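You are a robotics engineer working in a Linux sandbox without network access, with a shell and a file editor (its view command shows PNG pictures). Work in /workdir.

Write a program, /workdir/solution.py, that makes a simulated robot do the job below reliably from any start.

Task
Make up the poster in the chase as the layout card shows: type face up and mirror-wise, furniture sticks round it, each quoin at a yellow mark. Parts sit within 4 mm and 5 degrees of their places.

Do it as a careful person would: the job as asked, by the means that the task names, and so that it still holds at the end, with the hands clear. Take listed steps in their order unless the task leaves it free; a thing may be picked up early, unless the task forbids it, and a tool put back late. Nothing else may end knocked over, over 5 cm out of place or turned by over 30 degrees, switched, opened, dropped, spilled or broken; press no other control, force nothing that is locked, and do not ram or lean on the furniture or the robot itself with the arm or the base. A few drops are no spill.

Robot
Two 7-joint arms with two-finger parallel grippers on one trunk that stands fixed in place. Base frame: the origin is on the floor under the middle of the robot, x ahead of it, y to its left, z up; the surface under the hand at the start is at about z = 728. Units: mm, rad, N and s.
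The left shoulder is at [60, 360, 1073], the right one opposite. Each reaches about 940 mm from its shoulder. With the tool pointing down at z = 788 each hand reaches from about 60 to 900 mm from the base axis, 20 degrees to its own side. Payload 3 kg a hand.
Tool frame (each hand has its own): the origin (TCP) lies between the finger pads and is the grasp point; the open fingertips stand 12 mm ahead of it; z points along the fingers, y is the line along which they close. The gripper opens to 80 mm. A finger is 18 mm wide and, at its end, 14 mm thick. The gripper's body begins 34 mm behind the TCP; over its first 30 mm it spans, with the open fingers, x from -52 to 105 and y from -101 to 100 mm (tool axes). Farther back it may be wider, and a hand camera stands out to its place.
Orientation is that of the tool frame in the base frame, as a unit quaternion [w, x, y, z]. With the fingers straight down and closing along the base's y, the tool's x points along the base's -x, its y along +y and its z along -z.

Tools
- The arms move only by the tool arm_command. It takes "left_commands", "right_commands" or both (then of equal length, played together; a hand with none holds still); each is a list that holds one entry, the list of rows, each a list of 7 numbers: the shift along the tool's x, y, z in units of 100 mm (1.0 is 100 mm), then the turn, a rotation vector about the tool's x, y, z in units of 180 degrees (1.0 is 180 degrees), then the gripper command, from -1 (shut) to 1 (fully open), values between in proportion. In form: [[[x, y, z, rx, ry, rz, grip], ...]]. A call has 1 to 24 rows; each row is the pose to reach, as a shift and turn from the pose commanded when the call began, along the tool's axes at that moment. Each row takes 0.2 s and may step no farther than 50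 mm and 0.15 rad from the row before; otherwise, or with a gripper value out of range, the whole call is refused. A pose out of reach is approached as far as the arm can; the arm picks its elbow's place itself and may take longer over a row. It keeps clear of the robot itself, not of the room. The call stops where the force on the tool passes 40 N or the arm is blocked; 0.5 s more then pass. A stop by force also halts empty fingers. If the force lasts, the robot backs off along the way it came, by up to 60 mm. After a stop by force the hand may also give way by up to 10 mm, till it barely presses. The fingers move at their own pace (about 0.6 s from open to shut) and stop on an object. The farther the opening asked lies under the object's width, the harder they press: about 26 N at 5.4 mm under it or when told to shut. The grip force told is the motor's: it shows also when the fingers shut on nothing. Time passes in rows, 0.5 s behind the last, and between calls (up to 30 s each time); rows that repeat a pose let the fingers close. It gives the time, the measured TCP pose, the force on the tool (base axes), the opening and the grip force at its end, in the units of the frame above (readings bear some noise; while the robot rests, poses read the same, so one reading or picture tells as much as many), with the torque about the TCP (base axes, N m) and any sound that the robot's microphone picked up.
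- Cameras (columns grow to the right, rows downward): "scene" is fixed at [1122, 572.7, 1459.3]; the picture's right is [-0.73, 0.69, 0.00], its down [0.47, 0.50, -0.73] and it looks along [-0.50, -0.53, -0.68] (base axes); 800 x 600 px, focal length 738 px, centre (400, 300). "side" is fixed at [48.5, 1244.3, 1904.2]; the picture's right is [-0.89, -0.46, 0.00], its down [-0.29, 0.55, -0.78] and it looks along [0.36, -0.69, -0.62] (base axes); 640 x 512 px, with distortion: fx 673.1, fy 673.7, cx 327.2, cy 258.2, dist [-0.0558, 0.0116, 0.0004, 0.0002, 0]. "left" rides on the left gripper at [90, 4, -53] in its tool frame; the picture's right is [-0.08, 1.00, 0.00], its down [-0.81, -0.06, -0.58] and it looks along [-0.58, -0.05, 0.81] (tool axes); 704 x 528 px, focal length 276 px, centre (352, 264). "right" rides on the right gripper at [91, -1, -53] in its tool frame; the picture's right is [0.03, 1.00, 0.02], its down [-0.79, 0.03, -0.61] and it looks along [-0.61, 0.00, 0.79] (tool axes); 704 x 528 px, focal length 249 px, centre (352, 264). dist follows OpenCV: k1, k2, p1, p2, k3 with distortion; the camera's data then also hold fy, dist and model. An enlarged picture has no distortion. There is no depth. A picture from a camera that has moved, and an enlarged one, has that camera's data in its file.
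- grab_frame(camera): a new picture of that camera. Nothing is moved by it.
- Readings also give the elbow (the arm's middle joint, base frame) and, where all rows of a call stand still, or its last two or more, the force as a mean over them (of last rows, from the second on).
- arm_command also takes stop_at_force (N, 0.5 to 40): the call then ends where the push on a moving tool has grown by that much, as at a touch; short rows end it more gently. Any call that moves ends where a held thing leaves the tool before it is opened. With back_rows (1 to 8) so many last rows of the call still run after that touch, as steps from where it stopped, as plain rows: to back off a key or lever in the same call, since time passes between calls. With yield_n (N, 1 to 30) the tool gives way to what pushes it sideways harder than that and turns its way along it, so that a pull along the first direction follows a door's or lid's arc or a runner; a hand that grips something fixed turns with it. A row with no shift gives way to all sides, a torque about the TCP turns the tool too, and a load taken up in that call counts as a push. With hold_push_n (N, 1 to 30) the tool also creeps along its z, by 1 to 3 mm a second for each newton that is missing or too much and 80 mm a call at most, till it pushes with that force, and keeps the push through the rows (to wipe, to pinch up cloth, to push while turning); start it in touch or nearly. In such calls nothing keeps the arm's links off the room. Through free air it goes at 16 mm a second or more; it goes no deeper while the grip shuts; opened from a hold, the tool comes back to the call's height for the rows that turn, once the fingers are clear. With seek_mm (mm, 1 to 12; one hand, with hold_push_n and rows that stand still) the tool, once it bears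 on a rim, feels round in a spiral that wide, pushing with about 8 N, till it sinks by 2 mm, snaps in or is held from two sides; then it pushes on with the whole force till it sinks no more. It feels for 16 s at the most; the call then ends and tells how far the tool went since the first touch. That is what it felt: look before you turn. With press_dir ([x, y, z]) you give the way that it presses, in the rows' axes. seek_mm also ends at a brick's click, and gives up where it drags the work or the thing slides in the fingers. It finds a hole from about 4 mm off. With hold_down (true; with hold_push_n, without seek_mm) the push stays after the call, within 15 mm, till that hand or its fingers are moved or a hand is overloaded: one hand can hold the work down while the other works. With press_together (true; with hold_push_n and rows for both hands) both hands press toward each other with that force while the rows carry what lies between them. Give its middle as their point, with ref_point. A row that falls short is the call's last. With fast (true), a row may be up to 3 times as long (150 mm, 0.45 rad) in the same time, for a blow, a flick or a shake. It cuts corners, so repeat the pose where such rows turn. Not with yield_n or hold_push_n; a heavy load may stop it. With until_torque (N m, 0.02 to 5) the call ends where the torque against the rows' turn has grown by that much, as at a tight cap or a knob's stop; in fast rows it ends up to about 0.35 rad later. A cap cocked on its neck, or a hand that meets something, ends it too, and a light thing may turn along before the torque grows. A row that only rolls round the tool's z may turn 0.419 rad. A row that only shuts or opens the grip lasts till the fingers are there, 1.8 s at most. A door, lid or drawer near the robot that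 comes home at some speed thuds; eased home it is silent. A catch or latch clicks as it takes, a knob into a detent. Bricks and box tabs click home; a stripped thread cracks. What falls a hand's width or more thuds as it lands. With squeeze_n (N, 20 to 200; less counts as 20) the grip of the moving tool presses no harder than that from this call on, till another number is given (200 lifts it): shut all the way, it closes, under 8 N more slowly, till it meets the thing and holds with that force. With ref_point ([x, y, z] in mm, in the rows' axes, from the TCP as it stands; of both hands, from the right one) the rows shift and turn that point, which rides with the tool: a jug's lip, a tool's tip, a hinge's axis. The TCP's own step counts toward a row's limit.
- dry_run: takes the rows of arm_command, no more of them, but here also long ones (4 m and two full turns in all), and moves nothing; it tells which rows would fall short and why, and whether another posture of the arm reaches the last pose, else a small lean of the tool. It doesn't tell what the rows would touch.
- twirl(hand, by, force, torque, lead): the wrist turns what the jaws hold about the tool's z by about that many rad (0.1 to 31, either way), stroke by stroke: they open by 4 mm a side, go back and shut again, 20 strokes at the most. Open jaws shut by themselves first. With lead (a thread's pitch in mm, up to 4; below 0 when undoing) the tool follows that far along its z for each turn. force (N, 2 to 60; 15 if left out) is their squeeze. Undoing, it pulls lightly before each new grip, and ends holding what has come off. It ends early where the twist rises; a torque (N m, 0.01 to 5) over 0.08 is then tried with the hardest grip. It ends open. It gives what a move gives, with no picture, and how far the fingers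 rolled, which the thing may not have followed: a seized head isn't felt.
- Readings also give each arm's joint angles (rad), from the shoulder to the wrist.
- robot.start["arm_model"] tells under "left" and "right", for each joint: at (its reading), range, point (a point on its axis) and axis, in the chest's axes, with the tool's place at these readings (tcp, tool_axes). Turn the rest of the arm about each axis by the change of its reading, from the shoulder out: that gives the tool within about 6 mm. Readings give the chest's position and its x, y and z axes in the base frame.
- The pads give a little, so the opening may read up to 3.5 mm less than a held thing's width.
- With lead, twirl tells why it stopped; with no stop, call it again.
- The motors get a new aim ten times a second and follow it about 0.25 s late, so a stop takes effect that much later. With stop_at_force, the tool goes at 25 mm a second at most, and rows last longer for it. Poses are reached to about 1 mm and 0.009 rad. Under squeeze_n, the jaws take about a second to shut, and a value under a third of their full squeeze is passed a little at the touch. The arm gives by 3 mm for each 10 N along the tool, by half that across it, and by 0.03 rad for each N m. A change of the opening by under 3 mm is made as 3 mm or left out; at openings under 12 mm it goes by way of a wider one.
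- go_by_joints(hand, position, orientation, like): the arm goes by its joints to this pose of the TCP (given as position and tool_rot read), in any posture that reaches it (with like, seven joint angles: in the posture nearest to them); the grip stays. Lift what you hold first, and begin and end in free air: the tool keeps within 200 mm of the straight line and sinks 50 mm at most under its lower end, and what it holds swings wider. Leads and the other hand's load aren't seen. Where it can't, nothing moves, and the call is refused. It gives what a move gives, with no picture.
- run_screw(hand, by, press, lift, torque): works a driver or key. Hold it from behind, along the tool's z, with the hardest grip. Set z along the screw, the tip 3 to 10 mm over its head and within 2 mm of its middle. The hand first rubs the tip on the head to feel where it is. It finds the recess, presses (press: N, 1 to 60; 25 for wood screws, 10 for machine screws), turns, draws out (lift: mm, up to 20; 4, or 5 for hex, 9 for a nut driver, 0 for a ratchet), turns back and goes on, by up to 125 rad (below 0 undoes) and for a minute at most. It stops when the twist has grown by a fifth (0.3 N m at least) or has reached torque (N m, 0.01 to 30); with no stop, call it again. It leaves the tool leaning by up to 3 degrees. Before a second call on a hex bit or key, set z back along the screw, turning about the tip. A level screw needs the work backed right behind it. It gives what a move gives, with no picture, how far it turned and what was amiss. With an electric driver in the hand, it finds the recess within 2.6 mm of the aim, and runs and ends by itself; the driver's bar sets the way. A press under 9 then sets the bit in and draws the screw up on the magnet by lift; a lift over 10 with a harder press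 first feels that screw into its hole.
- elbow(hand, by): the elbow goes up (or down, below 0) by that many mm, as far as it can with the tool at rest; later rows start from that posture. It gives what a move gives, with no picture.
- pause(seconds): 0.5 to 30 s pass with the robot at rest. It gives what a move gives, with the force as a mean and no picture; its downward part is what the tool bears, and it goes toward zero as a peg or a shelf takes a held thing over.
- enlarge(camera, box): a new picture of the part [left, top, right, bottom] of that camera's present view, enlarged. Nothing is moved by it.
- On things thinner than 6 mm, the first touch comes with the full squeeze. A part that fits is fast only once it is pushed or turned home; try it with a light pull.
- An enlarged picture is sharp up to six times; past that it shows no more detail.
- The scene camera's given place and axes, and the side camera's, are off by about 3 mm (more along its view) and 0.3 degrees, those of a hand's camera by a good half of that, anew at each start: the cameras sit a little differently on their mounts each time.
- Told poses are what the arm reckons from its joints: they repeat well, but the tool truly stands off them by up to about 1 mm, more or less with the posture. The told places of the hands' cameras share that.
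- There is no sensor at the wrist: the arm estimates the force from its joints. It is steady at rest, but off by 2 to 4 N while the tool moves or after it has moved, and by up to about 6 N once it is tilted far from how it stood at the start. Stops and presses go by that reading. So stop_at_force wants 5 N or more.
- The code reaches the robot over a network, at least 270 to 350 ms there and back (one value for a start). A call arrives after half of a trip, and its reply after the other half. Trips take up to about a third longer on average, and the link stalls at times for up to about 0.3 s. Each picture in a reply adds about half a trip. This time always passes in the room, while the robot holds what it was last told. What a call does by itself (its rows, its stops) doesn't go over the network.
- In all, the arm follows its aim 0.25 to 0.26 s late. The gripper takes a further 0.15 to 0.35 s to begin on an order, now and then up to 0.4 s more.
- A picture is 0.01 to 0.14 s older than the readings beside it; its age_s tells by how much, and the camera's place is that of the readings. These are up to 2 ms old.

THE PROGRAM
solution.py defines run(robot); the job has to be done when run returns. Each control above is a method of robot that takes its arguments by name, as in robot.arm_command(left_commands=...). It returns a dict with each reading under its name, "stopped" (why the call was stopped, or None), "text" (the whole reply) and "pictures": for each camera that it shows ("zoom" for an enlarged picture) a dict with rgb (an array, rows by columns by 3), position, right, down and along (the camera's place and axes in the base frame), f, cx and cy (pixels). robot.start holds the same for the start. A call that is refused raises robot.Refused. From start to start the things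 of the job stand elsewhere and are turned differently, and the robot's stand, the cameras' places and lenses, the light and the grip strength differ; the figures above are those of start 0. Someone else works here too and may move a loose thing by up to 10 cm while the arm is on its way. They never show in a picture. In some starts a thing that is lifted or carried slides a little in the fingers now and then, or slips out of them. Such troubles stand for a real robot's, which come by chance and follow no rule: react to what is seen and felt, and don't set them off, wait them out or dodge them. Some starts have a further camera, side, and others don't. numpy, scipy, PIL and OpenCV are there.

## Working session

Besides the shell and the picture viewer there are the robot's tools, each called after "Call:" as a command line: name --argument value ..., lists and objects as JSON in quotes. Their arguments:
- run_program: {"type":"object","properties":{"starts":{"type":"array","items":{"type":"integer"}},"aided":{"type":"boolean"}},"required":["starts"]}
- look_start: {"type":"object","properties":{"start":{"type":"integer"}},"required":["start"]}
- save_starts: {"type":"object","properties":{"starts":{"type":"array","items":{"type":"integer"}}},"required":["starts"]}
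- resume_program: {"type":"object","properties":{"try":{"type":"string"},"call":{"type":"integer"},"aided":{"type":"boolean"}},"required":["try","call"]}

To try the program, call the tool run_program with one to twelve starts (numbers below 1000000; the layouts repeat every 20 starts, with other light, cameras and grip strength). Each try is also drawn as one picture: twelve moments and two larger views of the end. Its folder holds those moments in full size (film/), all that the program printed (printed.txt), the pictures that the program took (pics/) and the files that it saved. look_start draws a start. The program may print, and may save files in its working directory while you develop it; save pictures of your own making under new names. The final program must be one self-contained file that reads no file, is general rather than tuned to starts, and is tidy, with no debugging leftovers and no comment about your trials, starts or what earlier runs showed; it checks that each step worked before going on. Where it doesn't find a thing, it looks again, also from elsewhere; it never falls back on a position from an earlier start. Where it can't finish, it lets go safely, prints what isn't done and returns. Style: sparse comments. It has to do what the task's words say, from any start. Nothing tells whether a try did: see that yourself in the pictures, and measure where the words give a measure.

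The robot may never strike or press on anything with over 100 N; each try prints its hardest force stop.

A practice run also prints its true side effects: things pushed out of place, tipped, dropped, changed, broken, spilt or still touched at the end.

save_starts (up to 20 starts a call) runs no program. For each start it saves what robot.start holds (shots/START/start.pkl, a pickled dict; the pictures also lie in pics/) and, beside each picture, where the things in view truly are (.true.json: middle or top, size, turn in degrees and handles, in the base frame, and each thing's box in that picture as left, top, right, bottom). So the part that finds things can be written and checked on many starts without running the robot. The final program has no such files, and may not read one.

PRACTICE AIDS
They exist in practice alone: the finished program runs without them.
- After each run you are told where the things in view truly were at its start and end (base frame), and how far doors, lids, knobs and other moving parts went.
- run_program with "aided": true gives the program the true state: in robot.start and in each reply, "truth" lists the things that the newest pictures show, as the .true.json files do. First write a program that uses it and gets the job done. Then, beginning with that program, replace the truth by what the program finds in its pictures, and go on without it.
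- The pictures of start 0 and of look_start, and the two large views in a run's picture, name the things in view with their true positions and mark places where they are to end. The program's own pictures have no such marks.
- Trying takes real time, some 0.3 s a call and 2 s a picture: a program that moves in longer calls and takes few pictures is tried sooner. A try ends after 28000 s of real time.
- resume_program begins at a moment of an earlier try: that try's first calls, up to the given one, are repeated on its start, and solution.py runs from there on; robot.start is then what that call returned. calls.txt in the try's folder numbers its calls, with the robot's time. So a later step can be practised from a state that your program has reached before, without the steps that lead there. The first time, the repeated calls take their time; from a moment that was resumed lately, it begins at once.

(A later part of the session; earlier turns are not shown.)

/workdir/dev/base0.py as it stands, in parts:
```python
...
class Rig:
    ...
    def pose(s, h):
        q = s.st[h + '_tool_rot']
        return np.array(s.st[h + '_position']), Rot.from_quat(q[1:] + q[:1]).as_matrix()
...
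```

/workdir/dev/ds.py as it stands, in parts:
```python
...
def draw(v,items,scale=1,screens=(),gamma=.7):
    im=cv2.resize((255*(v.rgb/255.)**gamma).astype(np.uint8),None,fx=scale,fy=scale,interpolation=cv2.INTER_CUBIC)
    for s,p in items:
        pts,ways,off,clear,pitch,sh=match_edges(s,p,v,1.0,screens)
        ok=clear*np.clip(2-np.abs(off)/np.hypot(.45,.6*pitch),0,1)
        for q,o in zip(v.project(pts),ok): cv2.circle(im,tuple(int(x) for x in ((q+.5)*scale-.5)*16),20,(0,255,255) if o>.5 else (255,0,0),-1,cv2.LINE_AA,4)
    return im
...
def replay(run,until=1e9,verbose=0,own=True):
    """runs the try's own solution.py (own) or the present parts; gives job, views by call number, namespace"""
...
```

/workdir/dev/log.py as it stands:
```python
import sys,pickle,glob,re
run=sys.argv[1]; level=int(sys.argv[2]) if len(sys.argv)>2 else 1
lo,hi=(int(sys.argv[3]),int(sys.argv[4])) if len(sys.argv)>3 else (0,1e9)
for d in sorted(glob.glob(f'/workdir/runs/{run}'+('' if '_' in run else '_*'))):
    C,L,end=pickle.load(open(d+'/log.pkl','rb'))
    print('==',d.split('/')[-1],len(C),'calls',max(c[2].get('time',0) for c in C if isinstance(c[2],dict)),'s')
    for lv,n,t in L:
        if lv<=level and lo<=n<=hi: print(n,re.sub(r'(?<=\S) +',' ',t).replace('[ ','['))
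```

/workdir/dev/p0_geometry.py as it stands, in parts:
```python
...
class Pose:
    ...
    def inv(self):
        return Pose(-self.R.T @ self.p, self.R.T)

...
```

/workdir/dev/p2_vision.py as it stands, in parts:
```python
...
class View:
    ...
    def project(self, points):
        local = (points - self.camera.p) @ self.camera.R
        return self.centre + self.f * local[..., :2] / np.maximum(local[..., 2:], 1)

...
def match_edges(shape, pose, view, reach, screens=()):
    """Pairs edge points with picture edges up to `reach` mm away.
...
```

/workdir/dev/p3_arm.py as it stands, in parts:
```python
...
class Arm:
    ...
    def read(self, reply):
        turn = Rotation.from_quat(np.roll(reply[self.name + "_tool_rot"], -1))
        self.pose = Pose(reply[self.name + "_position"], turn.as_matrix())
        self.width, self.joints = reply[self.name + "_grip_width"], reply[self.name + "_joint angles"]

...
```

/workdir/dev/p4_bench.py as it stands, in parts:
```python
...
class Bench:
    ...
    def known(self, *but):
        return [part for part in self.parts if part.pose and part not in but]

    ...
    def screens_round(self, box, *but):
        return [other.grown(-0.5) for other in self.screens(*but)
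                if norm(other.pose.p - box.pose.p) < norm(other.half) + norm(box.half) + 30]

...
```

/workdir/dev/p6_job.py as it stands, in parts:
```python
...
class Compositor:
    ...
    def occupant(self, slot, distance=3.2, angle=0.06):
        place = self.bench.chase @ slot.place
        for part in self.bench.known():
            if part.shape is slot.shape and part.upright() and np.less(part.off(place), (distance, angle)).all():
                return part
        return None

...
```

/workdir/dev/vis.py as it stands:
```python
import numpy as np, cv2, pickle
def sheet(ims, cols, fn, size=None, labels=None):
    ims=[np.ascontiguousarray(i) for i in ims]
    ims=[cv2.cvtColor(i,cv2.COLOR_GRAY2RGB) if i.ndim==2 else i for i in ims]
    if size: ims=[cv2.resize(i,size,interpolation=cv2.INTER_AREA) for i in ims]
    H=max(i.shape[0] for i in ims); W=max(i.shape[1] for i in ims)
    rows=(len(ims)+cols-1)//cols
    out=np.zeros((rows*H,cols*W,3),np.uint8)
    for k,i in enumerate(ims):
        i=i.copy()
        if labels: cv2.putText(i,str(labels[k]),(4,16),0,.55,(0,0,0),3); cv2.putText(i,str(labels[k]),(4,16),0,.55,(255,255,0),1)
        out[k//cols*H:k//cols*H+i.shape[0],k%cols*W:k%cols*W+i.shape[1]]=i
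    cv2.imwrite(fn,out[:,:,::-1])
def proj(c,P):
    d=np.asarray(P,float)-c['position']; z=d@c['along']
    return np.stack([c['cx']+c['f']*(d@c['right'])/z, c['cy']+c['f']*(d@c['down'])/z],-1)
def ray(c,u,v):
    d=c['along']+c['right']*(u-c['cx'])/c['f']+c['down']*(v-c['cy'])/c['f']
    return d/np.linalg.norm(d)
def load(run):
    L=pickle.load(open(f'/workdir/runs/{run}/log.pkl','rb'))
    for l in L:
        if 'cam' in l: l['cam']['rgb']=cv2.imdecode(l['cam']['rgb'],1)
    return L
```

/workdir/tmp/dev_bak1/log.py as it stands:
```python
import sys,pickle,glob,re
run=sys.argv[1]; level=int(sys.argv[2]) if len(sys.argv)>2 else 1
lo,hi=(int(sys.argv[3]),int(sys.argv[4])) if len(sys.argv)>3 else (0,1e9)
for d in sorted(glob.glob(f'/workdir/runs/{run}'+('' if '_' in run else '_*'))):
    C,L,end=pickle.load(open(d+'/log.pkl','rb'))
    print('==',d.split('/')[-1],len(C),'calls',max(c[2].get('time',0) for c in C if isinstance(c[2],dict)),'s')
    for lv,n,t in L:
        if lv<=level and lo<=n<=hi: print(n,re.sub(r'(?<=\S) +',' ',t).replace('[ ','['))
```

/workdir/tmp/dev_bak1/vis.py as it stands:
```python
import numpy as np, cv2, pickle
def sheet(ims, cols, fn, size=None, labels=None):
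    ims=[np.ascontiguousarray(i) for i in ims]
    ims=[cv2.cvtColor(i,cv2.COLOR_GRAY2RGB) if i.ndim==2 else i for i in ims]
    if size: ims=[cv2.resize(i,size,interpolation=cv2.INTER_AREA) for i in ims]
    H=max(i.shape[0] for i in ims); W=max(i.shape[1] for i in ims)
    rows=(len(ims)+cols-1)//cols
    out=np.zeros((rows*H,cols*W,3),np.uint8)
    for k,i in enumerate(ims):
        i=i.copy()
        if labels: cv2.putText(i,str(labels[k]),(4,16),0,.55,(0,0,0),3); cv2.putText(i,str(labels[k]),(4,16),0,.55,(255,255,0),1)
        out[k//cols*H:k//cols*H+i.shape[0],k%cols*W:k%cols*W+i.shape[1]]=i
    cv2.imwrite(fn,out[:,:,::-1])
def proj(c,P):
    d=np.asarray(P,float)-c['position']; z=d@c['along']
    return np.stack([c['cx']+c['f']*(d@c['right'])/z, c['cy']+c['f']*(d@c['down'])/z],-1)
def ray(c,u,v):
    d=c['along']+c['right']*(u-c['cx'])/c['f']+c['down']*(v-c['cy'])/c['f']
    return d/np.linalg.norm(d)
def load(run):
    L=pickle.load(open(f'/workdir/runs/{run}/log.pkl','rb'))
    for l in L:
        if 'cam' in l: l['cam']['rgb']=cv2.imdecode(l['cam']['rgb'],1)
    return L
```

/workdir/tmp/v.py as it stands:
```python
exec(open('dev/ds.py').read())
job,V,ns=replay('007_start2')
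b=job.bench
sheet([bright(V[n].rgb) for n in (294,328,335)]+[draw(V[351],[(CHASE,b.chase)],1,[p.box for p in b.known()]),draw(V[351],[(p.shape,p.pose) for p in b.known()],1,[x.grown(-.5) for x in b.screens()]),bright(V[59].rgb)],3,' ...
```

Call:
run_program --starts '[0,1,3,4]' --aided true

```text
start 0: the program ran to its end; ended at 2547 s after 1012 calls; force stops 0; side effects: none; picture: runs/009_start0/film.png
truly, at the start (base frame, mm): wide furniture stick middle [829.0, -285.0, 736.0], turned -96.0 degrees; wide furniture stick middle [682.0, -183.0, 736.0], turned -89.0 degrees; poster letter t middle [615.0, 319.0, 740.0], turned -101.0 degrees; poster letter n middle [615.0, 209.0, 740.0], turned -94.0 degrees; poster letter i middle [502.0, -61.0, 740.0], turned 21.0 degrees; poster letter r middle [556.0, 260.0, 740.0], turned -157.0 degrees; poster letter p middle [539.0, 318.0, 740.0], turned -78.0 degrees; star ornament middle [530.0, 396.0, 740.0], turned 92.0 degrees; poster letter e middle [611.0, 382.0, 740.0], turned 76.0 degrees; poster letter l middle [700.0, 202.0, 740.0], turned -54.0 degrees; poster letter a middle [718.0, 279.0, 740.0], turned 94.0 degrees; poster letter s middle [495.0, 217.0, 740.0], turned 13.0 degrees; thick brass rule middle [633.0, -180.0, 740.0], turned 100.0 degrees; narrow furniture stick middle [670.0, -313.0, 736.0], turned -152.0 degrees; narrow furniture stick middle [574.0, -201.0, 736.0], turned -86.0 degrees; poster quoin middle [713.0, 401.0, 736.0], turned -10.0 degrees
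truly, at the end (base frame, mm): wide furniture stick middle [722.0, 48.0, 742.0], turned 94.0 degrees; wide furniture stick middle [658.0, 124.0, 742.0], turned -176.0 degrees; poster letter t middle [687.0, 101.0, 746.0], turned -86.0 degrees; poster letter n middle [689.0, 70.0, 746.0], turned -86.0 degrees; poster letter i middle [691.0, 46.0, 746.0], turned -86.0 degrees; poster letter r middle [693.0, 22.0, 746.0], turned -86.0 degrees; poster letter p middle [695.0, -8.0, 746.0], turned -86.0 degrees; star ornament middle [639.0, 101.0, 746.0], turned -86.0 degrees; poster letter e middle [641.0, 75.0, 746.0], turned -86.0 degrees; poster letter l middle [643.0, 49.0, 746.0], turned -86.0 degrees; poster letter a middle [645.0, 19.0, 746.0], turned -86.0 degrees; poster letter s middle [647.0, -12.0, 746.0], turned -86.0 degrees; thick brass rule middle [667.0, 45.0, 746.0], turned -86.0 degrees; narrow furniture stick middle [666.0, -32.0, 742.0], turned 4.0 degrees; narrow furniture stick middle [615.0, 41.0, 742.0], turned 94.0 degrees; poster quoin middle [669.0, -47.0, 742.0], turned 3.0 degrees
Setback: stopped in row 4 (right hand): the held thing left the tool; the commanded pose is now the measured one
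Setback: the I was not felt
Setback: no way to take hold of the rule
Setback: no way to take hold of the T
solution.py:859: RuntimeWarning: Mean of empty slice.
  if self.has_room(shape, pose, 9) and self.exposure(shape, pose, [view], ())[0].mean() > 0.05:
  ret = ret.dtype.type(ret / rcount)
Setback: the L was not felt
Setback: no way to take hold of the rule
Setback: no way to take hold of the I
Setback: the P was not felt
Setback: the S was not felt
Setback: the L was not felt
Setback: no way to take hold of the S
Setback: no way to take hold of the rule
Setback: no way to take hold of the P
Setback: the wide was not felt
Setback: no way to take hold of the rule
Setback: the wide was not felt
Setback: no way to take hold of the rule
Setback: no way to take hold of the rule
Setback: no way to take hold of the T
Setback: no way to take hold of the I
Setback: no way to take hold of the S
Setback: the A was not felt
Setback: no way to take hold of the T
Setback: no room for the fingers on the foot stick
Setback: no room for the fingers on the foot stick
Setback: no room for the fingers on the foot stick
Setback: no way to take hold of the I
Setback: no way to take hold of the wide
Setback: no way to take hold of the P
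Setback: the wide was not felt
Setback: no way to take hold of the P
Setback: no way to take hold of the I
Setback: no way to take hold of the P
Setback: no way to take hold of the N
Setback: no way to take hold of the P
Setback: no way to take hold of the E
Setback: no way to take hold of the P
Setback: no way to take hold of the N
Setback: no way to take hold of the narrow
Setback: no way to take hold of the I
Setback: no way to take hold of the narrow
Setback: no way to take hold of the I
Not done: head stick, sort N, sort I, sort P, rule, sort L, sort A

start 1: the program ran to its end; ended at 2691 s after 1008 calls; force stops 0; side effects: none; picture: runs/009_start1/film.png
truly, at the start (base frame, mm): wide furniture stick middle [678.0, -263.0, 731.0], turned 153.0 degrees; wide furniture stick middle [667.0, -180.0, 731.0], turned 159.0 degrees; poster letter t middle [517.0, 246.0, 735.0], turned 110.0 degrees; poster letter n middle [663.0, 184.0, 735.0], turned -152.0 degrees; poster letter i middle [676.0, 246.0, 735.0], turned 28.0 degrees; poster letter r middle [440.0, -164.0, 735.0], turned -110.0 degrees; poster letter p middle [427.0, 311.0, 735.0], turned 74.0 degrees; star ornament middle [627.0, 250.0, 735.0], turned 7.0 degrees; poster letter e middle [501.0, 175.0, 735.0], turned 69.0 degrees; poster letter l middle [425.0, 181.0, 735.0], turned 82.0 degrees; poster letter a middle [562.0, 167.0, 735.0], turned 3.0 degrees; poster letter s middle [500.0, 313.0, 735.0], turned -20.0 degrees; thick brass rule middle [576.0, -265.0, 735.0], turned -85.0 degrees; narrow furniture stick middle [521.0, -291.0, 731.0], turned -91.0 degrees; narrow furniture stick middle [473.0, -231.0, 731.0], turned -104.0 degrees; poster quoin middle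 [582.0, 358.0, 732.0], turned -12.0 degrees
truly, at the end (base frame, mm): wide furniture stick middle [579.0, 82.0, 737.0], turned -2.0 degrees; wide furniture stick middle [635.0, 0.0, 737.0], turned -92.0 degrees; poster letter t middle [606.0, 56.0, 741.0], turned -92.0 degrees; poster letter n middle [605.0, 25.0, 741.0], turned -92.0 degrees; poster letter i middle [604.0, 1.0, 741.0], turned -92.0 degrees; poster letter r middle [603.0, -23.0, 741.0], turned -92.0 degrees; poster letter p middle [601.0, -54.0, 741.0], turned -92.0 degrees; star ornament middle [558.0, 61.0, 741.0], turned -92.0 degrees; poster letter e middle [557.0, 35.0, 741.0], turned -92.0 degrees; poster letter l middle [555.0, 9.0, 741.0], turned -93.0 degrees; poster letter a middle [554.0, -21.0, 741.0], turned -93.0 degrees; poster letter s middle [553.0, -53.0, 741.0], turned -93.0 degrees; thick brass rule middle [580.0, 2.0, 741.0], turned 88.0 degrees; narrow furniture stick middle [463.0, -253.0, 731.0], turned -4.0 degrees; narrow furniture stick middle [527.0, 4.0, 737.0], turned -92.0 degrees; poster quoin middle [582.0, 358.0, 732.0], turned -12.0 degrees
Setback: the I has moved
Setback: stopped in row 3 (left hand): the held thing left the tool; the commanded pose is now the measured one
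solution.py:859: RuntimeWarning: Mean of empty slice.
  if self.has_room(shape, pose, 9) and self.exposure(shape, pose, [view], ())[0].mean() > 0.05:
  ret = ret.dtype.type(ret / rcount)
Setback: stopped in row 6 (left hand): the held thing left the tool; the commanded pose is now the measured one
Setback: stopped in row 15 (right hand): the held thing left the tool; the commanded pose is now the measured one
Setback: the rule was not felt
Setback: the P was not felt
Setback: the E was not felt
Setback: no way to take hold of the rule
Setback: no way to take hold of the I
Setback: no way to take hold of the T
Setback: no way to take hold of the rule
Setback: no way to take hold of the rule
Setback: no way to take hold of the rule
Setback: no way to take hold of the rule
Setback: no way to take hold of the rule
Setback: no way to take hold of the wide
Setback: no way to take hold of the wide
Setback: no way to take hold of the T
Setback: no way to take hold of the L
Setback: no way to take hold of the wide
Setback: the S was not felt
Setback: no way to take hold of the wide
Setback: no way to take hold of the I
Setback: no way to take hold of the wide
Setback: no way to take hold of the I
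Setback: no room for the sort S
Setback: no room for the sort S
Setback: no room for the sort S
Setback: no room for the sort S
Setback: no room for the sort S
Setback: no way to take hold of the S
Setback: no way to take hold of the E
Setback: no way to take hold of the S
Setback: no way to take hold of the L
Setback: no way to take hold of the wide
Setback: the wide was not felt
Setback: no room for the fingers on the foot stick
Setback: no way to take hold of the I
Setback: no way to take hold of the L
Not done: head stick, rule, right stick, foot quoin, right quoin

start 3: the program ran to its end; ended at 2554 s after 1039 calls; force stops 0; side effects: none; picture: runs/009_start3/film.png
truly, at the start (base frame, mm): wide furniture stick middle [682.0, -274.0, 730.0], turned -79.0 degrees; wide furniture stick middle [633.0, -344.0, 730.0], turned -96.0 degrees; poster letter t middle [534.0, 92.0, 734.0], turned 92.0 degrees; poster letter n middle [406.0, 201.0, 734.0], turned 156.0 degrees; poster letter i middle [654.0, 179.0, 734.0], turned -111.0 degrees; poster letter r middle [513.0, 205.0, 734.0], turned -33.0 degrees; poster letter p middle [433.0, 11.0, 734.0], turned -16.0 degrees; star ornament middle [560.0, 294.0, 734.0], turned 108.0 degrees; poster letter e middle [518.0, 347.0, 734.0], turned -67.0 degrees; poster letter l middle [419.0, 310.0, 734.0], turned 102.0 degrees; poster letter a middle [643.0, 104.0, 734.0], turned 52.0 degrees; poster letter s middle [424.0, -146.0, 734.0], turned -122.0 degrees; thick brass rule middle [591.0, -280.0, 734.0], turned -119.0 degrees; narrow furniture stick middle [748.0, -375.0, 730.0], turned -97.0 degrees; narrow furniture stick middle [461.0, -320.0, 730.0], turned -96.0 degrees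; poster quoin middle [425.0, 113.0, 731.0], turned -33.0 degrees
truly, at the end (base frame, mm): wide furniture stick middle [629.0, -64.0, 736.0], turned -90.0 degrees; wide furniture stick middle [569.0, 17.0, 736.0], turned 180.0 degrees; poster letter t middle [598.0, -9.0, 740.0], turned -90.0 degrees; poster letter n middle [598.0, -40.0, 740.0], turned -90.0 degrees; poster letter i middle [598.0, -64.0, 740.0], turned -90.0 degrees; poster letter r middle [597.0, -88.0, 740.0], turned -90.0 degrees; poster letter p middle [597.0, -118.0, 740.0], turned -90.0 degrees; star ornament middle [550.0, -6.0, 740.0], turned -90.0 degrees; poster letter e middle [550.0, -31.0, 740.0], turned -90.0 degrees; poster letter l middle [549.0, -59.0, 740.0], turned -90.0 degrees; poster letter a middle [549.0, -89.0, 740.0], turned -90.0 degrees; poster letter s middle [549.0, -120.0, 740.0], turned -90.0 degrees; thick brass rule middle [574.0, -63.0, 740.0], turned -90.0 degrees; narrow furniture stick middle [568.0, -141.0, 736.0], turned 180.0 degrees; narrow furniture stick middle [522.0, -63.0, 736.0], turned 90.0 degrees; poster quoin middle [568.0, -155.0, 737.0], turned 180.0 degrees
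Setback: stopped in row 5 (left hand): the held thing left the tool; the commanded pose is now the measured one
solution.py:859: RuntimeWarning: Mean of empty slice.
  if self.has_room(shape, pose, 9) and self.exposure(shape, pose, [view], ())[0].mean() > 0.05:
  ret = ret.dtype.type(ret / rcount)
Setback: stopped in row 9 (left hand): the held thing left the tool; the commanded pose is now the measured one
Setback: no room for the rule
Setback: the S was not felt
Setback: no way to take hold of the S
Setback: no way to take hold of the I
Setback: no way to take hold of the rule
Setback: no way to take hold of the rule
Setback: no way to take hold of the S
Setback: no way to take hold of the I
Setback: no way to take hold of the S
Setback: no way to take hold of the P
Setback: no way to take hold of the S
Setback: no way to take hold of the P
Setback: no way to take hold of the N
Setback: no way to take hold of the P
Setback: no way to take hold of the S
Setback: no way to take hold of the P
Setback: no way to take hold of the I
Setback: no way to take hold of the S
Setback: no way to take hold of the I
Setback: no way to take hold of the P
Setback: no way to take hold of the T
Setback: the L was not felt
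Setback: no way to take hold of the rule
Setback: the wide was not felt
Setback: the fingers met something at the T
Setback: the A was not felt
Setback: the fingers met something at the T
Setback: the wide was not felt
Setback: the fingers met something at the S
Setback: no way to take hold of the I
Setback: no room for the fingers on the foot stick
Setback: no room for the fingers on the foot stick
Setback: no room for the fingers on the foot stick
Setback: the fingers met something at the T
Setback: no way to take hold of the star
Setback: the fingers met something at the L
Setback: the fingers met something at the T
Setback: the rule has moved
Not done: head stick, sort T, sort N, sort P, rule, sort A, sort S

start 4: the program ran to its end; ended at 2504 s after 1060 calls; force stops 0; side effects: none; picture: runs/009_start4/film.png
truly, at the start (base frame, mm): wide furniture stick middle [755.0, -234.0, 744.0], turned -92.0 degrees; wide furniture stick middle [556.0, -286.0, 744.0], turned 105.0 degrees; poster letter t middle [796.0, 23.0, 748.0], turned -163.0 degrees; poster letter n middle [566.0, 307.0, 748.0], turned 95.0 degrees; poster letter i middle [579.0, 200.0, 748.0], turned -125.0 degrees; poster letter r middle [671.0, 239.0, 748.0], turned 126.0 degrees; poster letter p middle [502.0, 424.0, 748.0], turned -72.0 degrees; star ornament middle [462.0, 281.0, 748.0], turned -99.0 degrees; poster letter e middle [484.0, 202.0, 748.0], turned -147.0 degrees; poster letter l middle [467.0, -276.0, 748.0], turned 78.0 degrees; poster letter a middle [774.0, 272.0, 748.0], turned 150.0 degrees; poster letter s middle [500.0, -194.0, 748.0], turned 177.0 degrees; thick brass rule middle [697.0, -361.0, 748.0], turned 19.0 degrees; narrow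 furniture stick middle [606.0, -245.0, 744.0], turned -97.0 degrees; narrow furniture stick middle [686.0, -193.0, 744.0], turned -100.0 degrees; poster quoin middle [671.0, 414.0, 745.0], turned -90.0 degrees
truly, at the end (base frame, mm): wide furniture stick middle [639.0, 49.0, 750.0], turned 111.0 degrees; wide furniture stick middle [555.0, 103.0, 750.0], turned 21.0 degrees; poster letter t middle [590.0, 89.0, 754.0], turned -69.0 degrees; poster letter n middle [601.0, 60.0, 754.0], turned -69.0 degrees; poster letter i middle [610.0, 37.0, 754.0], turned -69.0 degrees; poster letter r middle [618.0, 15.0, 754.0], turned -69.0 degrees; poster letter p middle [629.0, -13.0, 754.0], turned -69.0 degrees; star ornament middle [544.0, 75.0, 754.0], turned -69.0 degrees; poster letter e middle [553.0, 51.0, 754.0], turned -69.0 degrees; poster letter l middle [563.0, 26.0, 754.0], turned -69.0 degrees; poster letter a middle [573.0, -2.0, 754.0], turned -69.0 degrees; poster letter s middle [584.0, -31.0, 754.0], turned -69.0 degrees; thick brass rule middle [587.0, 29.0, 754.0], turned 111.0 degrees; narrow furniture stick middle [539.0, 11.0, 750.0], turned -69.0 degrees; narrow furniture stick middle [610.0, -43.0, 750.0], turned 21.0 degrees; poster quoin middle [525.0, 6.0, 751.0], turned 111.0 degrees
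Setback: the R does not go down
Setback: the I is not in the fingers
Setback: stopped in row 5 (left hand): the held thing left the tool; the commanded pose is now the measured one
solution.py:859: RuntimeWarning: Mean of empty slice.
  if self.has_room(shape, pose, 9) and self.exposure(shape, pose, [view], ())[0].mean() > 0.05:
  ret = ret.dtype.type(ret / rcount)
Setback: the P was not felt
Setback: the wide was not felt
Setback: the I was not felt
Setback: no way to take hold of the S
Setback: the wide was not felt
Setback: no way to take hold of the rule
Setback: no room for the sort P
Setback: no way to take hold of the rule
Setback: no way to take hold of the S
Setback: no way to take hold of the S
Setback: no way to take hold of the S
Setback: the rule was not felt
Setback: no room for the sort P
Setback: no room for the sort P
Setback: no way to take hold of the rule
Setback: no way to take hold of the P
Setback: no way to take hold of the P
Setback: the wide was not felt
Setback: the A was not felt
Setback: the wide was not felt
Setback: no way to take hold of the rule
Setback: no way to take hold of the E
Setback: the fingers met something at the S
Setback: the wide was not felt
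Setback: no way to take hold of the P
Setback: no way to take hold of the rule
Setback: no way to take hold of the P
Setback: no way to take hold of the rule
Setback: no way to take hold of the P
Setback: no room for the foot stick
Setback: no room for the foot stick
Setback: no room for the foot stick
Setback: no room for the foot stick
Setback: no room for the foot stick
Setback: no room for the foot stick
Setback: no room for the foot stick
Setback: no way to take hold of the narrow
Setback: no room for the sort P
Setback: no room for the sort P
Setback: no room for the sort P
Setback: no way to take hold of the P
Setback: no way to take hold of the wide
Setback: no way to take hold of the P
Setback: no way to take hold of the wide
Not done: head stick, foot stick, right quoin
```

```bash
cd /workdir; python3 dev/log.py 009_start0 1 | cut -c1-150 | head -70
```

```text
== 009_start0 1013 calls 2546.7 s
30    play right the force on the tool changed by as much as [1.18 -0.17 16.33] [0. 0. 0.]
31 calibrated right 734.10 2.33 [585.67 130.16 733.99] [1.18 1.07 -0.87] [0.85 4.05 -1.47] 0.88 3
40    play left the force on the tool changed by as much as [-0.02 0.47 14.63] [-0. -0. 0.]
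41 calibrated left 734.70 0.63 [585.72 130.36 734.59] [-0.84 1.67 -2.13] [-1.57 3.53 -1.15] 0.88 3
184    hold 0.88 2 [0.07 -0.35 4.5 ] [-0.04 -0.16 -0.18]
317    play right the held thing left the tool; the commanded [6.56 -255.8 0.63] [-0. 0.01 0.35]
317 SETBACK stopped in row 4 (right hand): the held thing left the tool; the commanded pose is now the
318 CHORE hunt ['narrow'] 1
324    tumbled narrow [0.94 0.94 0.94 0.94]
324    found narrow 0.94 [657.26 -290.46 7.17] 22 [0. -1. -0.01]
324 CHORE inspect [] 1
330 CHORE fill ['right stick'] 2
343    handover [-1.17 -1.72 1.06]
350 CHORE lay_aside ['left'] 1
350    aside narrow [0. 0. 1.] [640. -240. 736.59]
366 CHORE fill ['right stick'] 3
417 CHORE inspect [] 2
423 CHORE nudge ['rule'] 1
426    play left the force on the tool changed by as much as [0.07 0.11 4.1 ] [-0. -0. 0.]
426    slide rule [1.47 2.63 0. ] -2.0992998750841254
430 CHORE nudge ['rule'] 2
433    play left the force on the tool changed by as much as [0.11 -0.04 4.25] [0. 0. -0.]
433    slide rule [1.32 2.57 0. ] -1.95044358587229
437 CHORE nudge ['rule'] 3
440    play left the force on the tool changed by as much as [0.09 -0.85 4.39] [0. 0. -0.]
440    slide rule [1.28 2.58 0. ] -1.8093118848353924
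444 CHORE nudge ['left stick'] 1
447    play left the force on the tool changed by as much as [-0. -0.28 4.28] [0. 0. -0.01]
447    slide wide [-1.12 2.82 0. ] -1.9225952090728924
451 CHORE nudge ['sort T'] 1
454    play left the force on the tool changed by as much as [-0.36 -0.12 4.68] [0. -0. 0.]
454    slide T [2.79 2.46 0. ] -1.5167723816042098
458 CHORE nudge ['sort T'] 2
461    play left the force on the tool changed by as much as [-0.14 0.33 4.22] [0. 0.01 -0. ]
461    slide T [2.6 1.47 0. ] -1.9789603385477903
465 CHORE nudge ['sort N'] 1
468    play left the force on the tool changed by as much as [-0.35 0.16 4.04] [-0. 0. 0.]
468    slide N [2.04 1.4 0. ] -2.1637230110595285
472 CHORE nudge ['sort N'] 2
475    play left the force on the tool changed by as much as [0.33 0.07 4.05] [-0. -0. -0.]
475    slide N [1.96 1.49 0. ] -2.1457540432871385
479 CHORE nudge ['sort I'] 1
482    play left None [0.35 -0.09 4.03] [-0. 0. 0.]
482 SETBACK the I was not felt
483 CHORE hunt ['I'] 1
489    tumbled I [0.81 0.81 0.8 0.8 ]
489    found I 0.81 [690.08 45.43 16.87] -10 [0. 0.01 -1. ]
489 CHORE inspect [] 3
495 CHORE rearrange ['rule'] 1
495 SETBACK no way to take hold of the rule
495 CHORE hunt ['rule'] 1
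501    tumbled rule [0.86 0.86 0.86 0.85]
501    found rule 0.86 [667.28 44.85 18.49] 94 [-0. -0.03 1. ]
501 CHORE inspect [] 4
507 CHORE nudge ['sort T'] 3
510    play left the force on the tool changed by as much as [-0.14 -0.2 4.27] [-0. 0. 0.]
510    slide T [2.95 3.33 0. ] -1.9294015510375402
514 CHORE rearrange ['T'] 1
514 SETBACK no way to take hold of the T
514 CHORE hunt ['T'] 1
520    tumbled T [0.84 0.84 0.84 0.84]
520    found T 0.84 [687.2 101.01 18.14] -86 [-0.01 0.01 1. ]
520 CHORE inspect [] 5
526 CHORE nudge ['sort L'] 1
529 SETBACK the L was not felt
530 CHORE hunt ['L'] 1
536    tumbled L []
536    tumbled L [0.33 0.31 0.31 0.28]
536    tumbled L [0.33 0.33 0.33 0.32]
```

```bash
cd /workdir && python3 dev/log.py 009_start0 3 400 430| cut -c1-150; python3 dev/log.py 009_start0 2 0 420 | grep -E "set |entry"; cat > tmp/a1.py <<'EOF'
exec(open('dev/ds.py').read())
job,V,ns=replay('009_start0',423)
b=job.bench
ks=sorted(V)[-3:]
items=[(p.shape,p.pose) for p in b.known()]
ims=[]
for k in ks:
    v=V[k]; im=draw(v,[(ns['CHASE'],b.chase)],1,[p.box for p in b.known()])
    for p in b.known():
        pts,ways,off,clear,pitch,sh=match_edges(p.shape,p.pose,v,1.0,b.screens_round(p.box,p))
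        ok=clear*np.clip(2-np.abs(off)/np.hypot(.45,.6*pitch),0,1)
        for q,o in zip(v.project(pts),ok): cv2.circle(im,tuple(int(x) for x in q*16),16,(0,255,255) if o>.5 else (255,0,0),-1,cv2.LINE_AA,4)
    ims.append(im); print(im.shape,v.f,v.camera.p)
sheet(ims,2,'tmp/a.png')
for s in job.slots:
    p=job.occupant(s,14,.3); print(s.name,p and b.chase.inv()(p.pose.p)-s.packed.p, p and (b.chase.inv()(p.pose.p)-s.place.p))
EOF
time python3 tmp/a1.py
```

```text
== 009_start0 1013 calls 2546.7 s
403    refresh quoin [0.87 0.87] 0.00 [0.3 -0.79 0.01]
407    gripped -0.29999999999999716 [-0.29 0.25 0.41]
410    hold 0.94 1 [-0.26 0.08 -0.11] [-0.07 0.71 0.16]
410    chase [-0.81 0.81 0.2 ] 0.72
410    entry [1. -0. -0.] gap 0.4 height 10.5
417    chase [0.18 -0.93 -0.13] 0.82
417    refresh quoin [0.89 0.89] 0.00 [-0.13 -0.06 0.17]
417    refresh R [0.93 0.92] 0.75 [-0.43 0.53 -0.05]
417    refresh P [0.9 0.92] 0.51 [-0.5 0.48 -0.07]
417    refresh A [0.95 0.95] 0.60 [-0.12 0.16 0.05]
417    refresh S [0.88 0.88] 0.80 [-0.07 -0.17 -0.01]
417    refresh narrow [0.89 0.89] 0.61 [-0.01 0.37 0.1 ]
417    set right quoin [0.84 0.54 0.31] 0.005
417 CHORE inspect [] 2
423    chase [-0.32 0.21 0.18] 0.87
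423    refresh wide [0.87 0.89] 0.00 [0.15 -0.64 0.17]
423    refresh narrow [0.88 0.87] 0.00 [-0.18 0.13 0.03]
423    refresh quoin [0.9 0.9] 0.00 [-0.31 0.86 0.99]
423    refresh rule [0.82 0.82] 0.00 [-0.54 -0.38 -0.19]
423    refresh T [0.82 0.82] 0.63 [0.12 -0.21 0.12]
423    refresh N [0.87 0.88] 0.73 [-0.15 0.18 0.2 ]
423    refresh I [0.77 0.77] 0.00 [-0.58 -0.49 0.46]
423    refresh R [0.84 0.86] 0.64 [-0.16 -0.16 -0.11]
423    refresh P [0.85 0.87] 0.45 [0.02 -0.77 -0.66]
423    refresh star [0.84 0.83] 0.43 [0.14 -0.2 0.49]
423    refresh E [0.89 0.89] 0.63 [0.03 -0.06 0.25]
423    refresh L [0.84 0.83] 0.62 [-0.18 -0.2 0.07]
423    refresh A [0.86 0.87] 0.47 [-0.1 -0.32 -0.26]
423    refresh S [0.86 0.85] 0.73 [-0.07 0.05 0.03]
423    refresh wide [0.71 0.84] 0.73 [0.05 -0.43 0.58]
423    refresh narrow [0.86 0.86] 0.58 [-0.04 -0.02 0. ]
423    refresh quoin [0.84 0.85] 0.00 [0.51 -0.01 0.85]
423 CHORE nudge ['rule'] 1
426    play left the force on the tool changed by as much as [0.07 0.11 4.1 ] [-0. -0. 0.]
426    slide rule [1.47 2.63 0. ] -2.0992998750841254
430    chase [-0.26 -0.61 0.01] 0.91
430    refresh wide [0.85 0.85] 0.00 [-0.1 0.08 0.14]
430    refresh narrow [0.84 0.84] 0.00 [0.01 -0.01 -0.04]
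430    refresh quoin [0.86 0.85] 0.00 [0.03 0.07 -0.01]
430    refresh rule [0.28 0.82] 0.76 [-1.34 -2.58 -0.06]
430    refresh T [0.82 0.84] 0.61 [0.32 0.34 -0.1 ]
430    refresh N [0.93 0.92] 0.81 [0.46 0.04 -0.05]
430    refresh I [0.91 0.91] 0.00 [0.31 0.01 -0.05]
430    refresh R [0.89 0.88] 0.66 [0.34 0.1 -0.03]
430    refresh P [0.88 0.89] 0.49 [0.5 0.09 -0.03]
430    refresh star [0.88 0.88] 0.44 [0.2 0.05 -0.17]
430    refresh E [0.92 0.92] 0.60 [0.12 0.02 0.05]
430    refresh L [0.86 0.86] 0.66 [0.18 -0. -0.06]
430    refresh A [0.89 0.89] 0.50 [0.28 0.02 -0.23]
430    refresh S [0.88 0.88] 0.76 [0.17 -0.07 -0.15]
430    refresh wide [0.83 0.85] 0.77 [0.01 0.17 -0.06]
430    refresh narrow [0.84 0.8 ] 0.60 [0.11 0.12 -0.06]
430    refresh quoin [0.9 0.91] 0.00 [0.19 0.18 -0.33]
430 CHORE nudge ['rule'] 2
51    entry [1.75 0. 0. ] gap 1.5 height 10.3
59    set left stick [0.06 -0.37 0.27] 0.003
69    entry [2.25 -2. 0.01] gap 2.0 height 8.8
78    set head stick [0.55 -1.46 -0.26] 0.015
88    entry [1.75 -4.5 0.01] gap 2.0 height 1.4
97    set sort T [0.36 -0.24 -0.24] 0.004
106    entry [2.5 -2. 0. ] gap 2.1 height 1.6
115    set sort N [-0.37 -0.17 0.01] 0.009
126    entry [1.75 -2. 0. ] gap 2.0 height 8.4
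135    set sort I [-0.13 -0.09 -0.13] 0.006
146    entry [2. -2. 0.] gap 2.1 height 1.6
155    set sort R [0.65 -0.22 0.19] 0.004
164    entry [2.75 -2. 0. ] gap 2.1 height 1.6
173    set sort P [0.87 -0.39 0.07] 0.004
184    entry [1. -2.5 0. ] gap 2.0 height 4.5
193    set rule [0.51 -0.2 0.02] 0.006
204    entry [2.5 -2.25 -0. ] gap 2.0 height 2.4
213    set sort star [0.11 -1.44 -0.3 ] 0.005
224    entry [2.25 -2.75 0. ] gap 2.0 height 8.0
233    set sort E [0.37 -0.58 0.22] 0.004
242    entry [2.5 -2.75 -0. ] gap 2.1 height 9.2
251    set sort L [0.32 -1.71 -0.41] 0.018
262    entry [2.75 -2.75 0. ] gap 2.0 height 8.8
271    set sort A [0.6 -0.79 0.2 ] 0.009
280    entry [3. -2.5 -0. ] gap 2.1 height 8.8
289    set sort S [1.13 -0.93 0.18] 0.008
301    entry [1. -3.75 0.01] gap 2.1 height 17.1
309    set foot stick [0.53 -0.56 0.68] 0.003
352    entry [0. 0. 0.] gap 10.0 height 0.3
375    entry [3. -0. -0.01] gap 1.5 height 10.3
383    set right stick [1.62 -0.85 0.57] 0.005
392    entry [0. -0.25 0. ] gap 0.7 height 10.7
399    set foot quoin [-0.55 -0.85 0.29] 0.005
410    entry [1. -0. -0.] gap 0.4 height 10.5
417    set right quoin [0.84 0.54 0.31] 0.005
Setback: stopped in row 4 (right hand): the held thing left the tool; the commanded pose is now the measured one
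(528, 704, 3) 368.5 [633.3  139.27 910.52]
(528, 704, 3) 370.4 [553.6   39.07 911.22]
(528, 704, 3) 378.1 [583.47 -60.82 911.29]
left stick [0.87 0.9  1.21] [0.57 0.9  1.21]
head stick [ 1.26 -0.59  0.81] [ 0.06 -0.29  0.81]
sort T [ 0.53 -0.63  0.36] [-0.07 -0.03  0.36]
sort N [ 0.57 -0.76  0.7 ] [-0.33 -0.16  0.7 ]
sort I [ 0.72 -0.94  0.96] [-0.48 -0.34  0.96]
sort R [ 0.75 -0.79  0.7 ] [-0.75 -0.19  0.7 ]
sort P [ 1.04 -0.53  0.28] [-0.76  0.07  0.28]
rule [ 0.69 -1.41  0.9 ] [-0.51 -0.51  0.9 ]
sort star [ 0.6  -0.97  0.76] [0.   0.23 0.76]
sort E [ 0.43 -0.59  0.72] [-0.47  0.61  0.72]
sort L [ 0.3  -0.61  0.78] [-0.9   0.59  0.78]
sort A [ 0.76 -0.54  0.62] [-0.74  0.66  0.62]
sort S [ 0.41 -0.54  0.67] [-1.39  0.66  0.67]
foot stick [-0.7  -0.58  0.44] [-0.7   0.92  0.44]
right stick [ 1.26 -0.88  0.67] [-0.84 -0.88  0.67]
foot quoin [-0.51 -0.35  1.14] [-0.51  0.4   1.14]
right quoin [-0.03  0.29  1.3 ] [-1.08  0.29  1.3 ]
real	0m55.119s
user	0m54.158s
sys	0m0.836s
```

View /workdir/tmp/a.png

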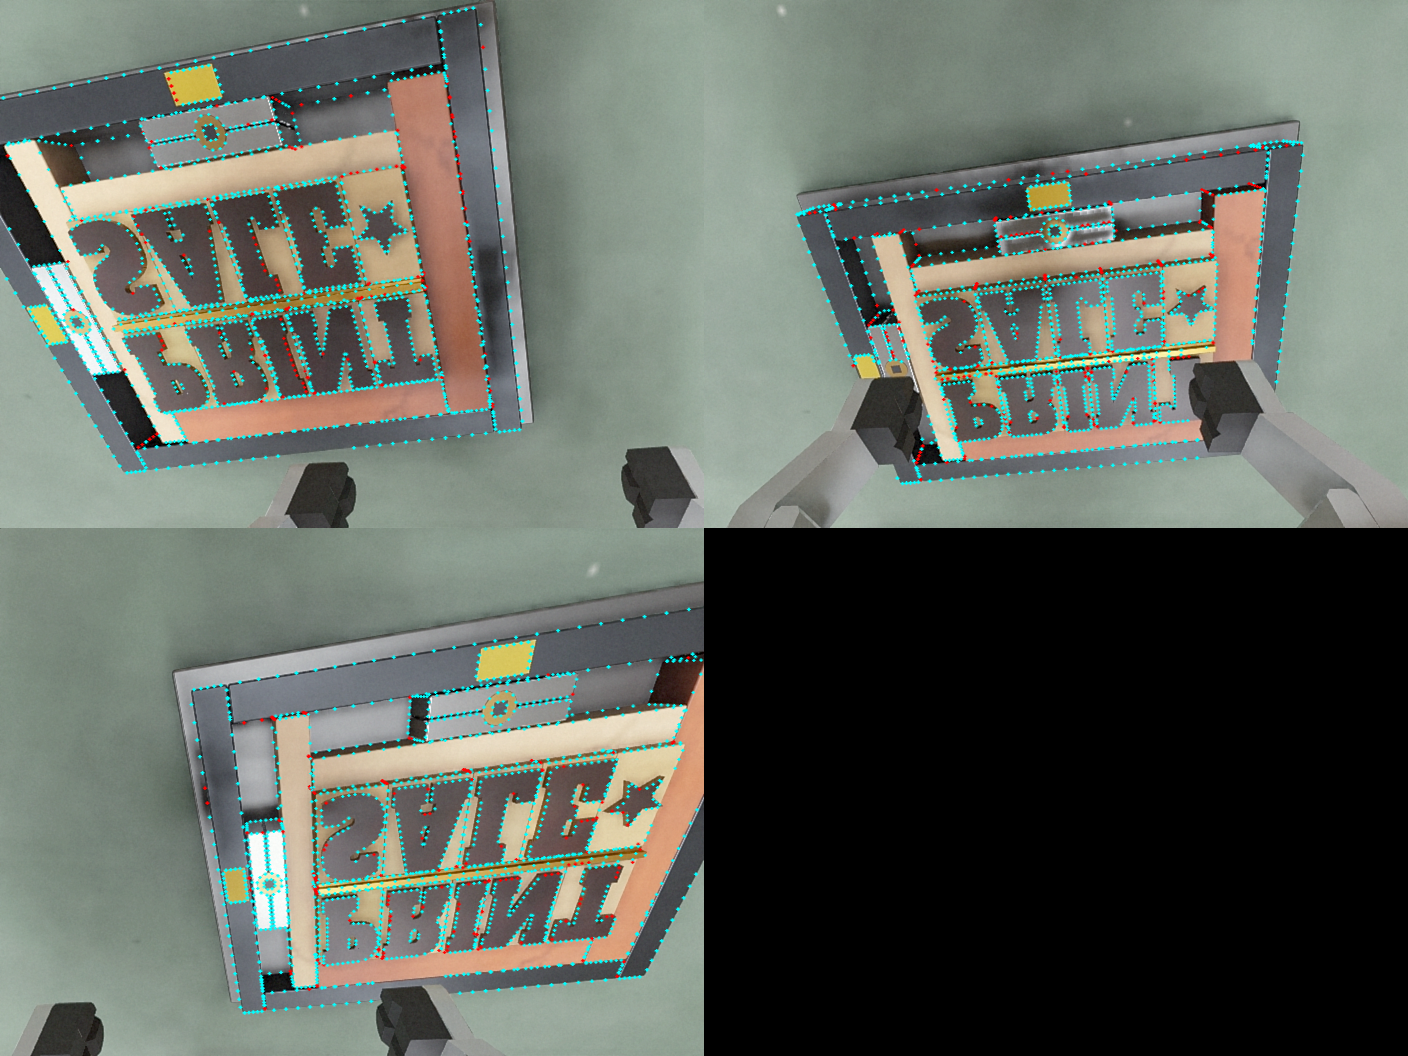

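```bash
cd /workdir && for s in 1 3 4; do python3 dev/log.py 009_start$s 1 42 2000| grep -v "play.*changed by" | cut -c1-130 | head -42; done
```

```text
== 009_start1 1009 calls 2689.9 s
51    hold 0.93 2 [-0.76 -0.39 4.08] [-0.02 -0.31 -0.07]
117    refresh I [0.12 0.13] 0.00 [-0.44 -0.22 -0.01]
117 SETBACK the I has moved
118 CHORE hunt ['I'] 1
124    tumbled I [0.91 0.91 0.91 0.91]
124    found I 0.91 [701.18 165.31 12.5 ] 26 [0.01 -0.03 1. ]
124 CHORE inspect [] 1
130 CHORE fill ['sort I'] 2
198    hold 0.83 20 [0.01 -0.1 -0.63] [-0.19 1.08 0.17]
273    play left the held thing left the tool; the commanded [-0.21 0.26 0.34] [0. -0. -0.01]
273 SETBACK stopped in row 3 (left hand): the held thing left the tool; the commanded pose is now the 
274 CHORE hunt ['A'] 1
280    tumbled A [0.92 0.92 0.92 0.92]
280    found A 0.92 [551.29 162.58 10.15] -71 [-0.01 -0.01 -1. ]
280 CHORE inspect [] 2
286 CHORE fill ['sort A'] 2
293 CHORE lay_aside ['left'] 1
293    aside A [0.96 0. -0.3 ] [540. 200. 742.96]
302    refresh A [0.17 0.19] 0.15 [-0.06 0.91 -0.12]
308 CHORE hunt ['A'] 1
314    tumbled A [0.83 0.82 0.82 0.82]
314    found A 0.83 [544.76 204.71 17.43] 30 [-1. -0. 0.01]
314 CHORE fill ['sort A'] 3
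322 CHORE lay_aside ['left'] 1
322    aside A [-0.3 0. 0.96] [540. 200. 739.76]
338 CHORE fill ['sort A'] 4
364    play left the held thing left the tool; the commanded [-41.53 282.85 0.02] [0.01 -0.01 0.98]
364 SETBACK stopped in row 6 (left hand): the held thing left the tool; the commanded pose is now the 
365 CHORE hunt ['S'] 1
371    tumbled S [0.91 0.9 0.9 0.89]
371    found S 0.91 [511.14 251.88 11.82] -53 [0.01 0.01 1. ]
371 CHORE inspect [] 3
377 CHORE nudge ['sort T'] 1
380    slide T [2.62 2.9 0. ] -1.3294301448947408
384 CHORE nudge ['sort T'] 2
387    slide T [2.5 1.93 0. ] -2.175502185919254
391 CHORE fill ['sort S'] 2
409    refresh S [0.53 0.55] 0.56 [-0.53 -1.04 0.17]
409 CHORE fill ['sort S'] 3
414    slide S [-25.92 2.08 0. ] -2.265818547069853
418    refresh S [0.21 0.33] 0.29 [-0.87 -0.94 0.04]
== 009_start3 1040 calls 2553.6 s
105    play left the held thing left the tool; the commanded [-146.09 183.07 0.01] [-0. 0. -1.52]
105 SETBACK stopped in row 5 (left hand): the held thing left the tool; the commanded pose is now the 
106 CHORE hunt ['N'] 1
113    tumbled N [0.94 0.94 0.94 0.94]
113    found N 0.94 [434.68 168.77 12.61] 164 [-0.02 -0. 1. ]
113 CHORE inspect [] 1
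119 CHORE fill ['sort N'] 2
164    play left the held thing left the tool; the commanded [-39.1 136.44 0.88] [0. -0.01 0.47]
164 SETBACK stopped in row 9 (left hand): the held thing left the tool; the commanded pose is now the 
165 CHORE hunt ['R'] 1
171    tumbled R [0.91 0.91 0.91 0.9 ]
171    found R 0.91 [547.5 78.78 12.36] -46 [0. 0.01 1. ]
171 CHORE inspect [] 2
177 CHORE fill ['sort R'] 2
186    hold 0.93 2 [0.81 0.09 3.62] [-0.04 -4.15 0.11]
398 CHORE inspect [] 3
404 CHORE nudge ['left stick'] 1
407    slide wide [-0.92 2.92 0. ] -2.230192259693763
411 CHORE nudge ['sort T'] 1
415    slide T [2.45 1.06 0. ] -1.4441510139392448
419 CHORE nudge ['left stick'] 2
423    slide wide [-1.61 2.12 0. ] -2.026477495521317
427 CHORE nudge ['sort T'] 2
431    slide T [2.41 1.21 0. ] -1.5169678401163764
435 CHORE nudge ['sort N'] 1
438    slide N [2.29 2.3 0. ] -1.6729075367315545
442 CHORE nudge ['sort R'] 1
445    slide R [2.49 3.53 0. ] -2.216237039533394
449 CHORE nudge ['sort N'] 2
452    slide N [2.15 1.92 0. ] -1.6554841202831312
456 CHORE nudge ['sort I'] 1
459    slide I [1.93 2.49 0. ] -1.2726121572253077
463    refresh I [0.42 0.58] 0.00 [-1.78 -0.59 -0.01]
463 CHORE nudge ['sort I'] 2
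466    slide I [1.75 0.3 0. ] -1.5293155105164942
470 CHORE nudge ['sort R'] 2
473    slide R [1.93 2.98 0. ] -1.55251743578101
477 CHORE nudge ['sort E'] 1
480    slide E [2.42 2.57 0. ] -1.618622540892784
484 CHORE nudge ['sort E'] 2
487    slide E [1.68 2.19 0. ] -1.6766274855221581
== 009_start4 1061 calls 2503.2 s
59    refresh wide [0.53 0.45] 0.00 [-0.2 0.22 0.42]
144    hold 0.88 5 [-0.04 0.03 0.15] [-0.33 0.96 0.37]
147    caught 0 [0.31 -0.95 7.69]
149    hold 0.85 5 [-0.38 0.24 0.21] [0.13 2.5 -0.31]
152    caught 0.6 [-0.1 -0.48 7.35]
154    hold 0.85 20 [0.23 -0.14 -0.34] [0.23 -1.08 -0.3 ]
157    caught -0.6 [0.7 -0.65 7.26]
162    caught 1.2 [-0.13 -1.03 7.23]
164    hold 0.85 20 [-0.08 0.3 -0.92] [0.23 -2.86 0.26]
167    caught -1.2 [1.03 -0.14 7.06]
167 SETBACK the R does not go down
168 CHORE lay_aside ['left'] 1
168    aside R [0. 0. 1.] [740. 80. 747.73]
184 CHORE inspect [] 1
190    refresh I [0.34 0.39] 0.00 [-0.73 -1.93 0.29]
190 CHORE hunt ['I'] 1
196    tumbled I [0.77 0.77 0.77 0.77]
196    found I 0.77 [617.22 16.48 15.53] 111 [1. -0. 0.03]
196 CHORE fill ['sort I'] 2
203    play left None [-4.48 -2.47 -0.5 ] [-0. 0.01 0. ]
204 SETBACK the I is not in the fingers
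205    play left None [4.75 2.65 0.45] [-0. -0.01 -0. ]
205 CHORE hunt ['I'] 1
212    tumbled I [0.75 0.75 0.75 0.75]
212    found I 0.75 [617.29 15.61 15.7 ] -69 [-1. 0.01 0.01]
212 CHORE inspect [] 2
218 CHORE fill ['sort I'] 3
226 CHORE lay_aside ['left'] 1
226    aside I [-1. 0. 0.] [460. -80. 744.08]
242 CHORE fill ['sort I'] 4
250 CHORE lay_aside ['right'] 1
250    aside I [-0.41 0. 0.91] [460. -80. 749.98]
259    refresh I [0.38 0.38] 0.00 [-0.01 0.43 -0.07]
259    found I 0.94 [457.35 -75.47 11.86] 120 [-0. 0. 1.]
266 CHORE fill ['sort I'] 5
285 CHORE fill ['sort R'] 2
344    refresh rule [0.81 0.8 ] 0.84 [0.9 -2.97 -0.12]
364    refresh rule [0.78 0.78] 0.84 [-1.13 3.44 0.19]
497    refresh narrow [0.72 0.79] 0.79 [-0.68 2.07 0.43]
497 CHORE nudge ['right stick'] 1
502    slide narrow [-1.79 3.64 0. ] -0.43952457888128715
```

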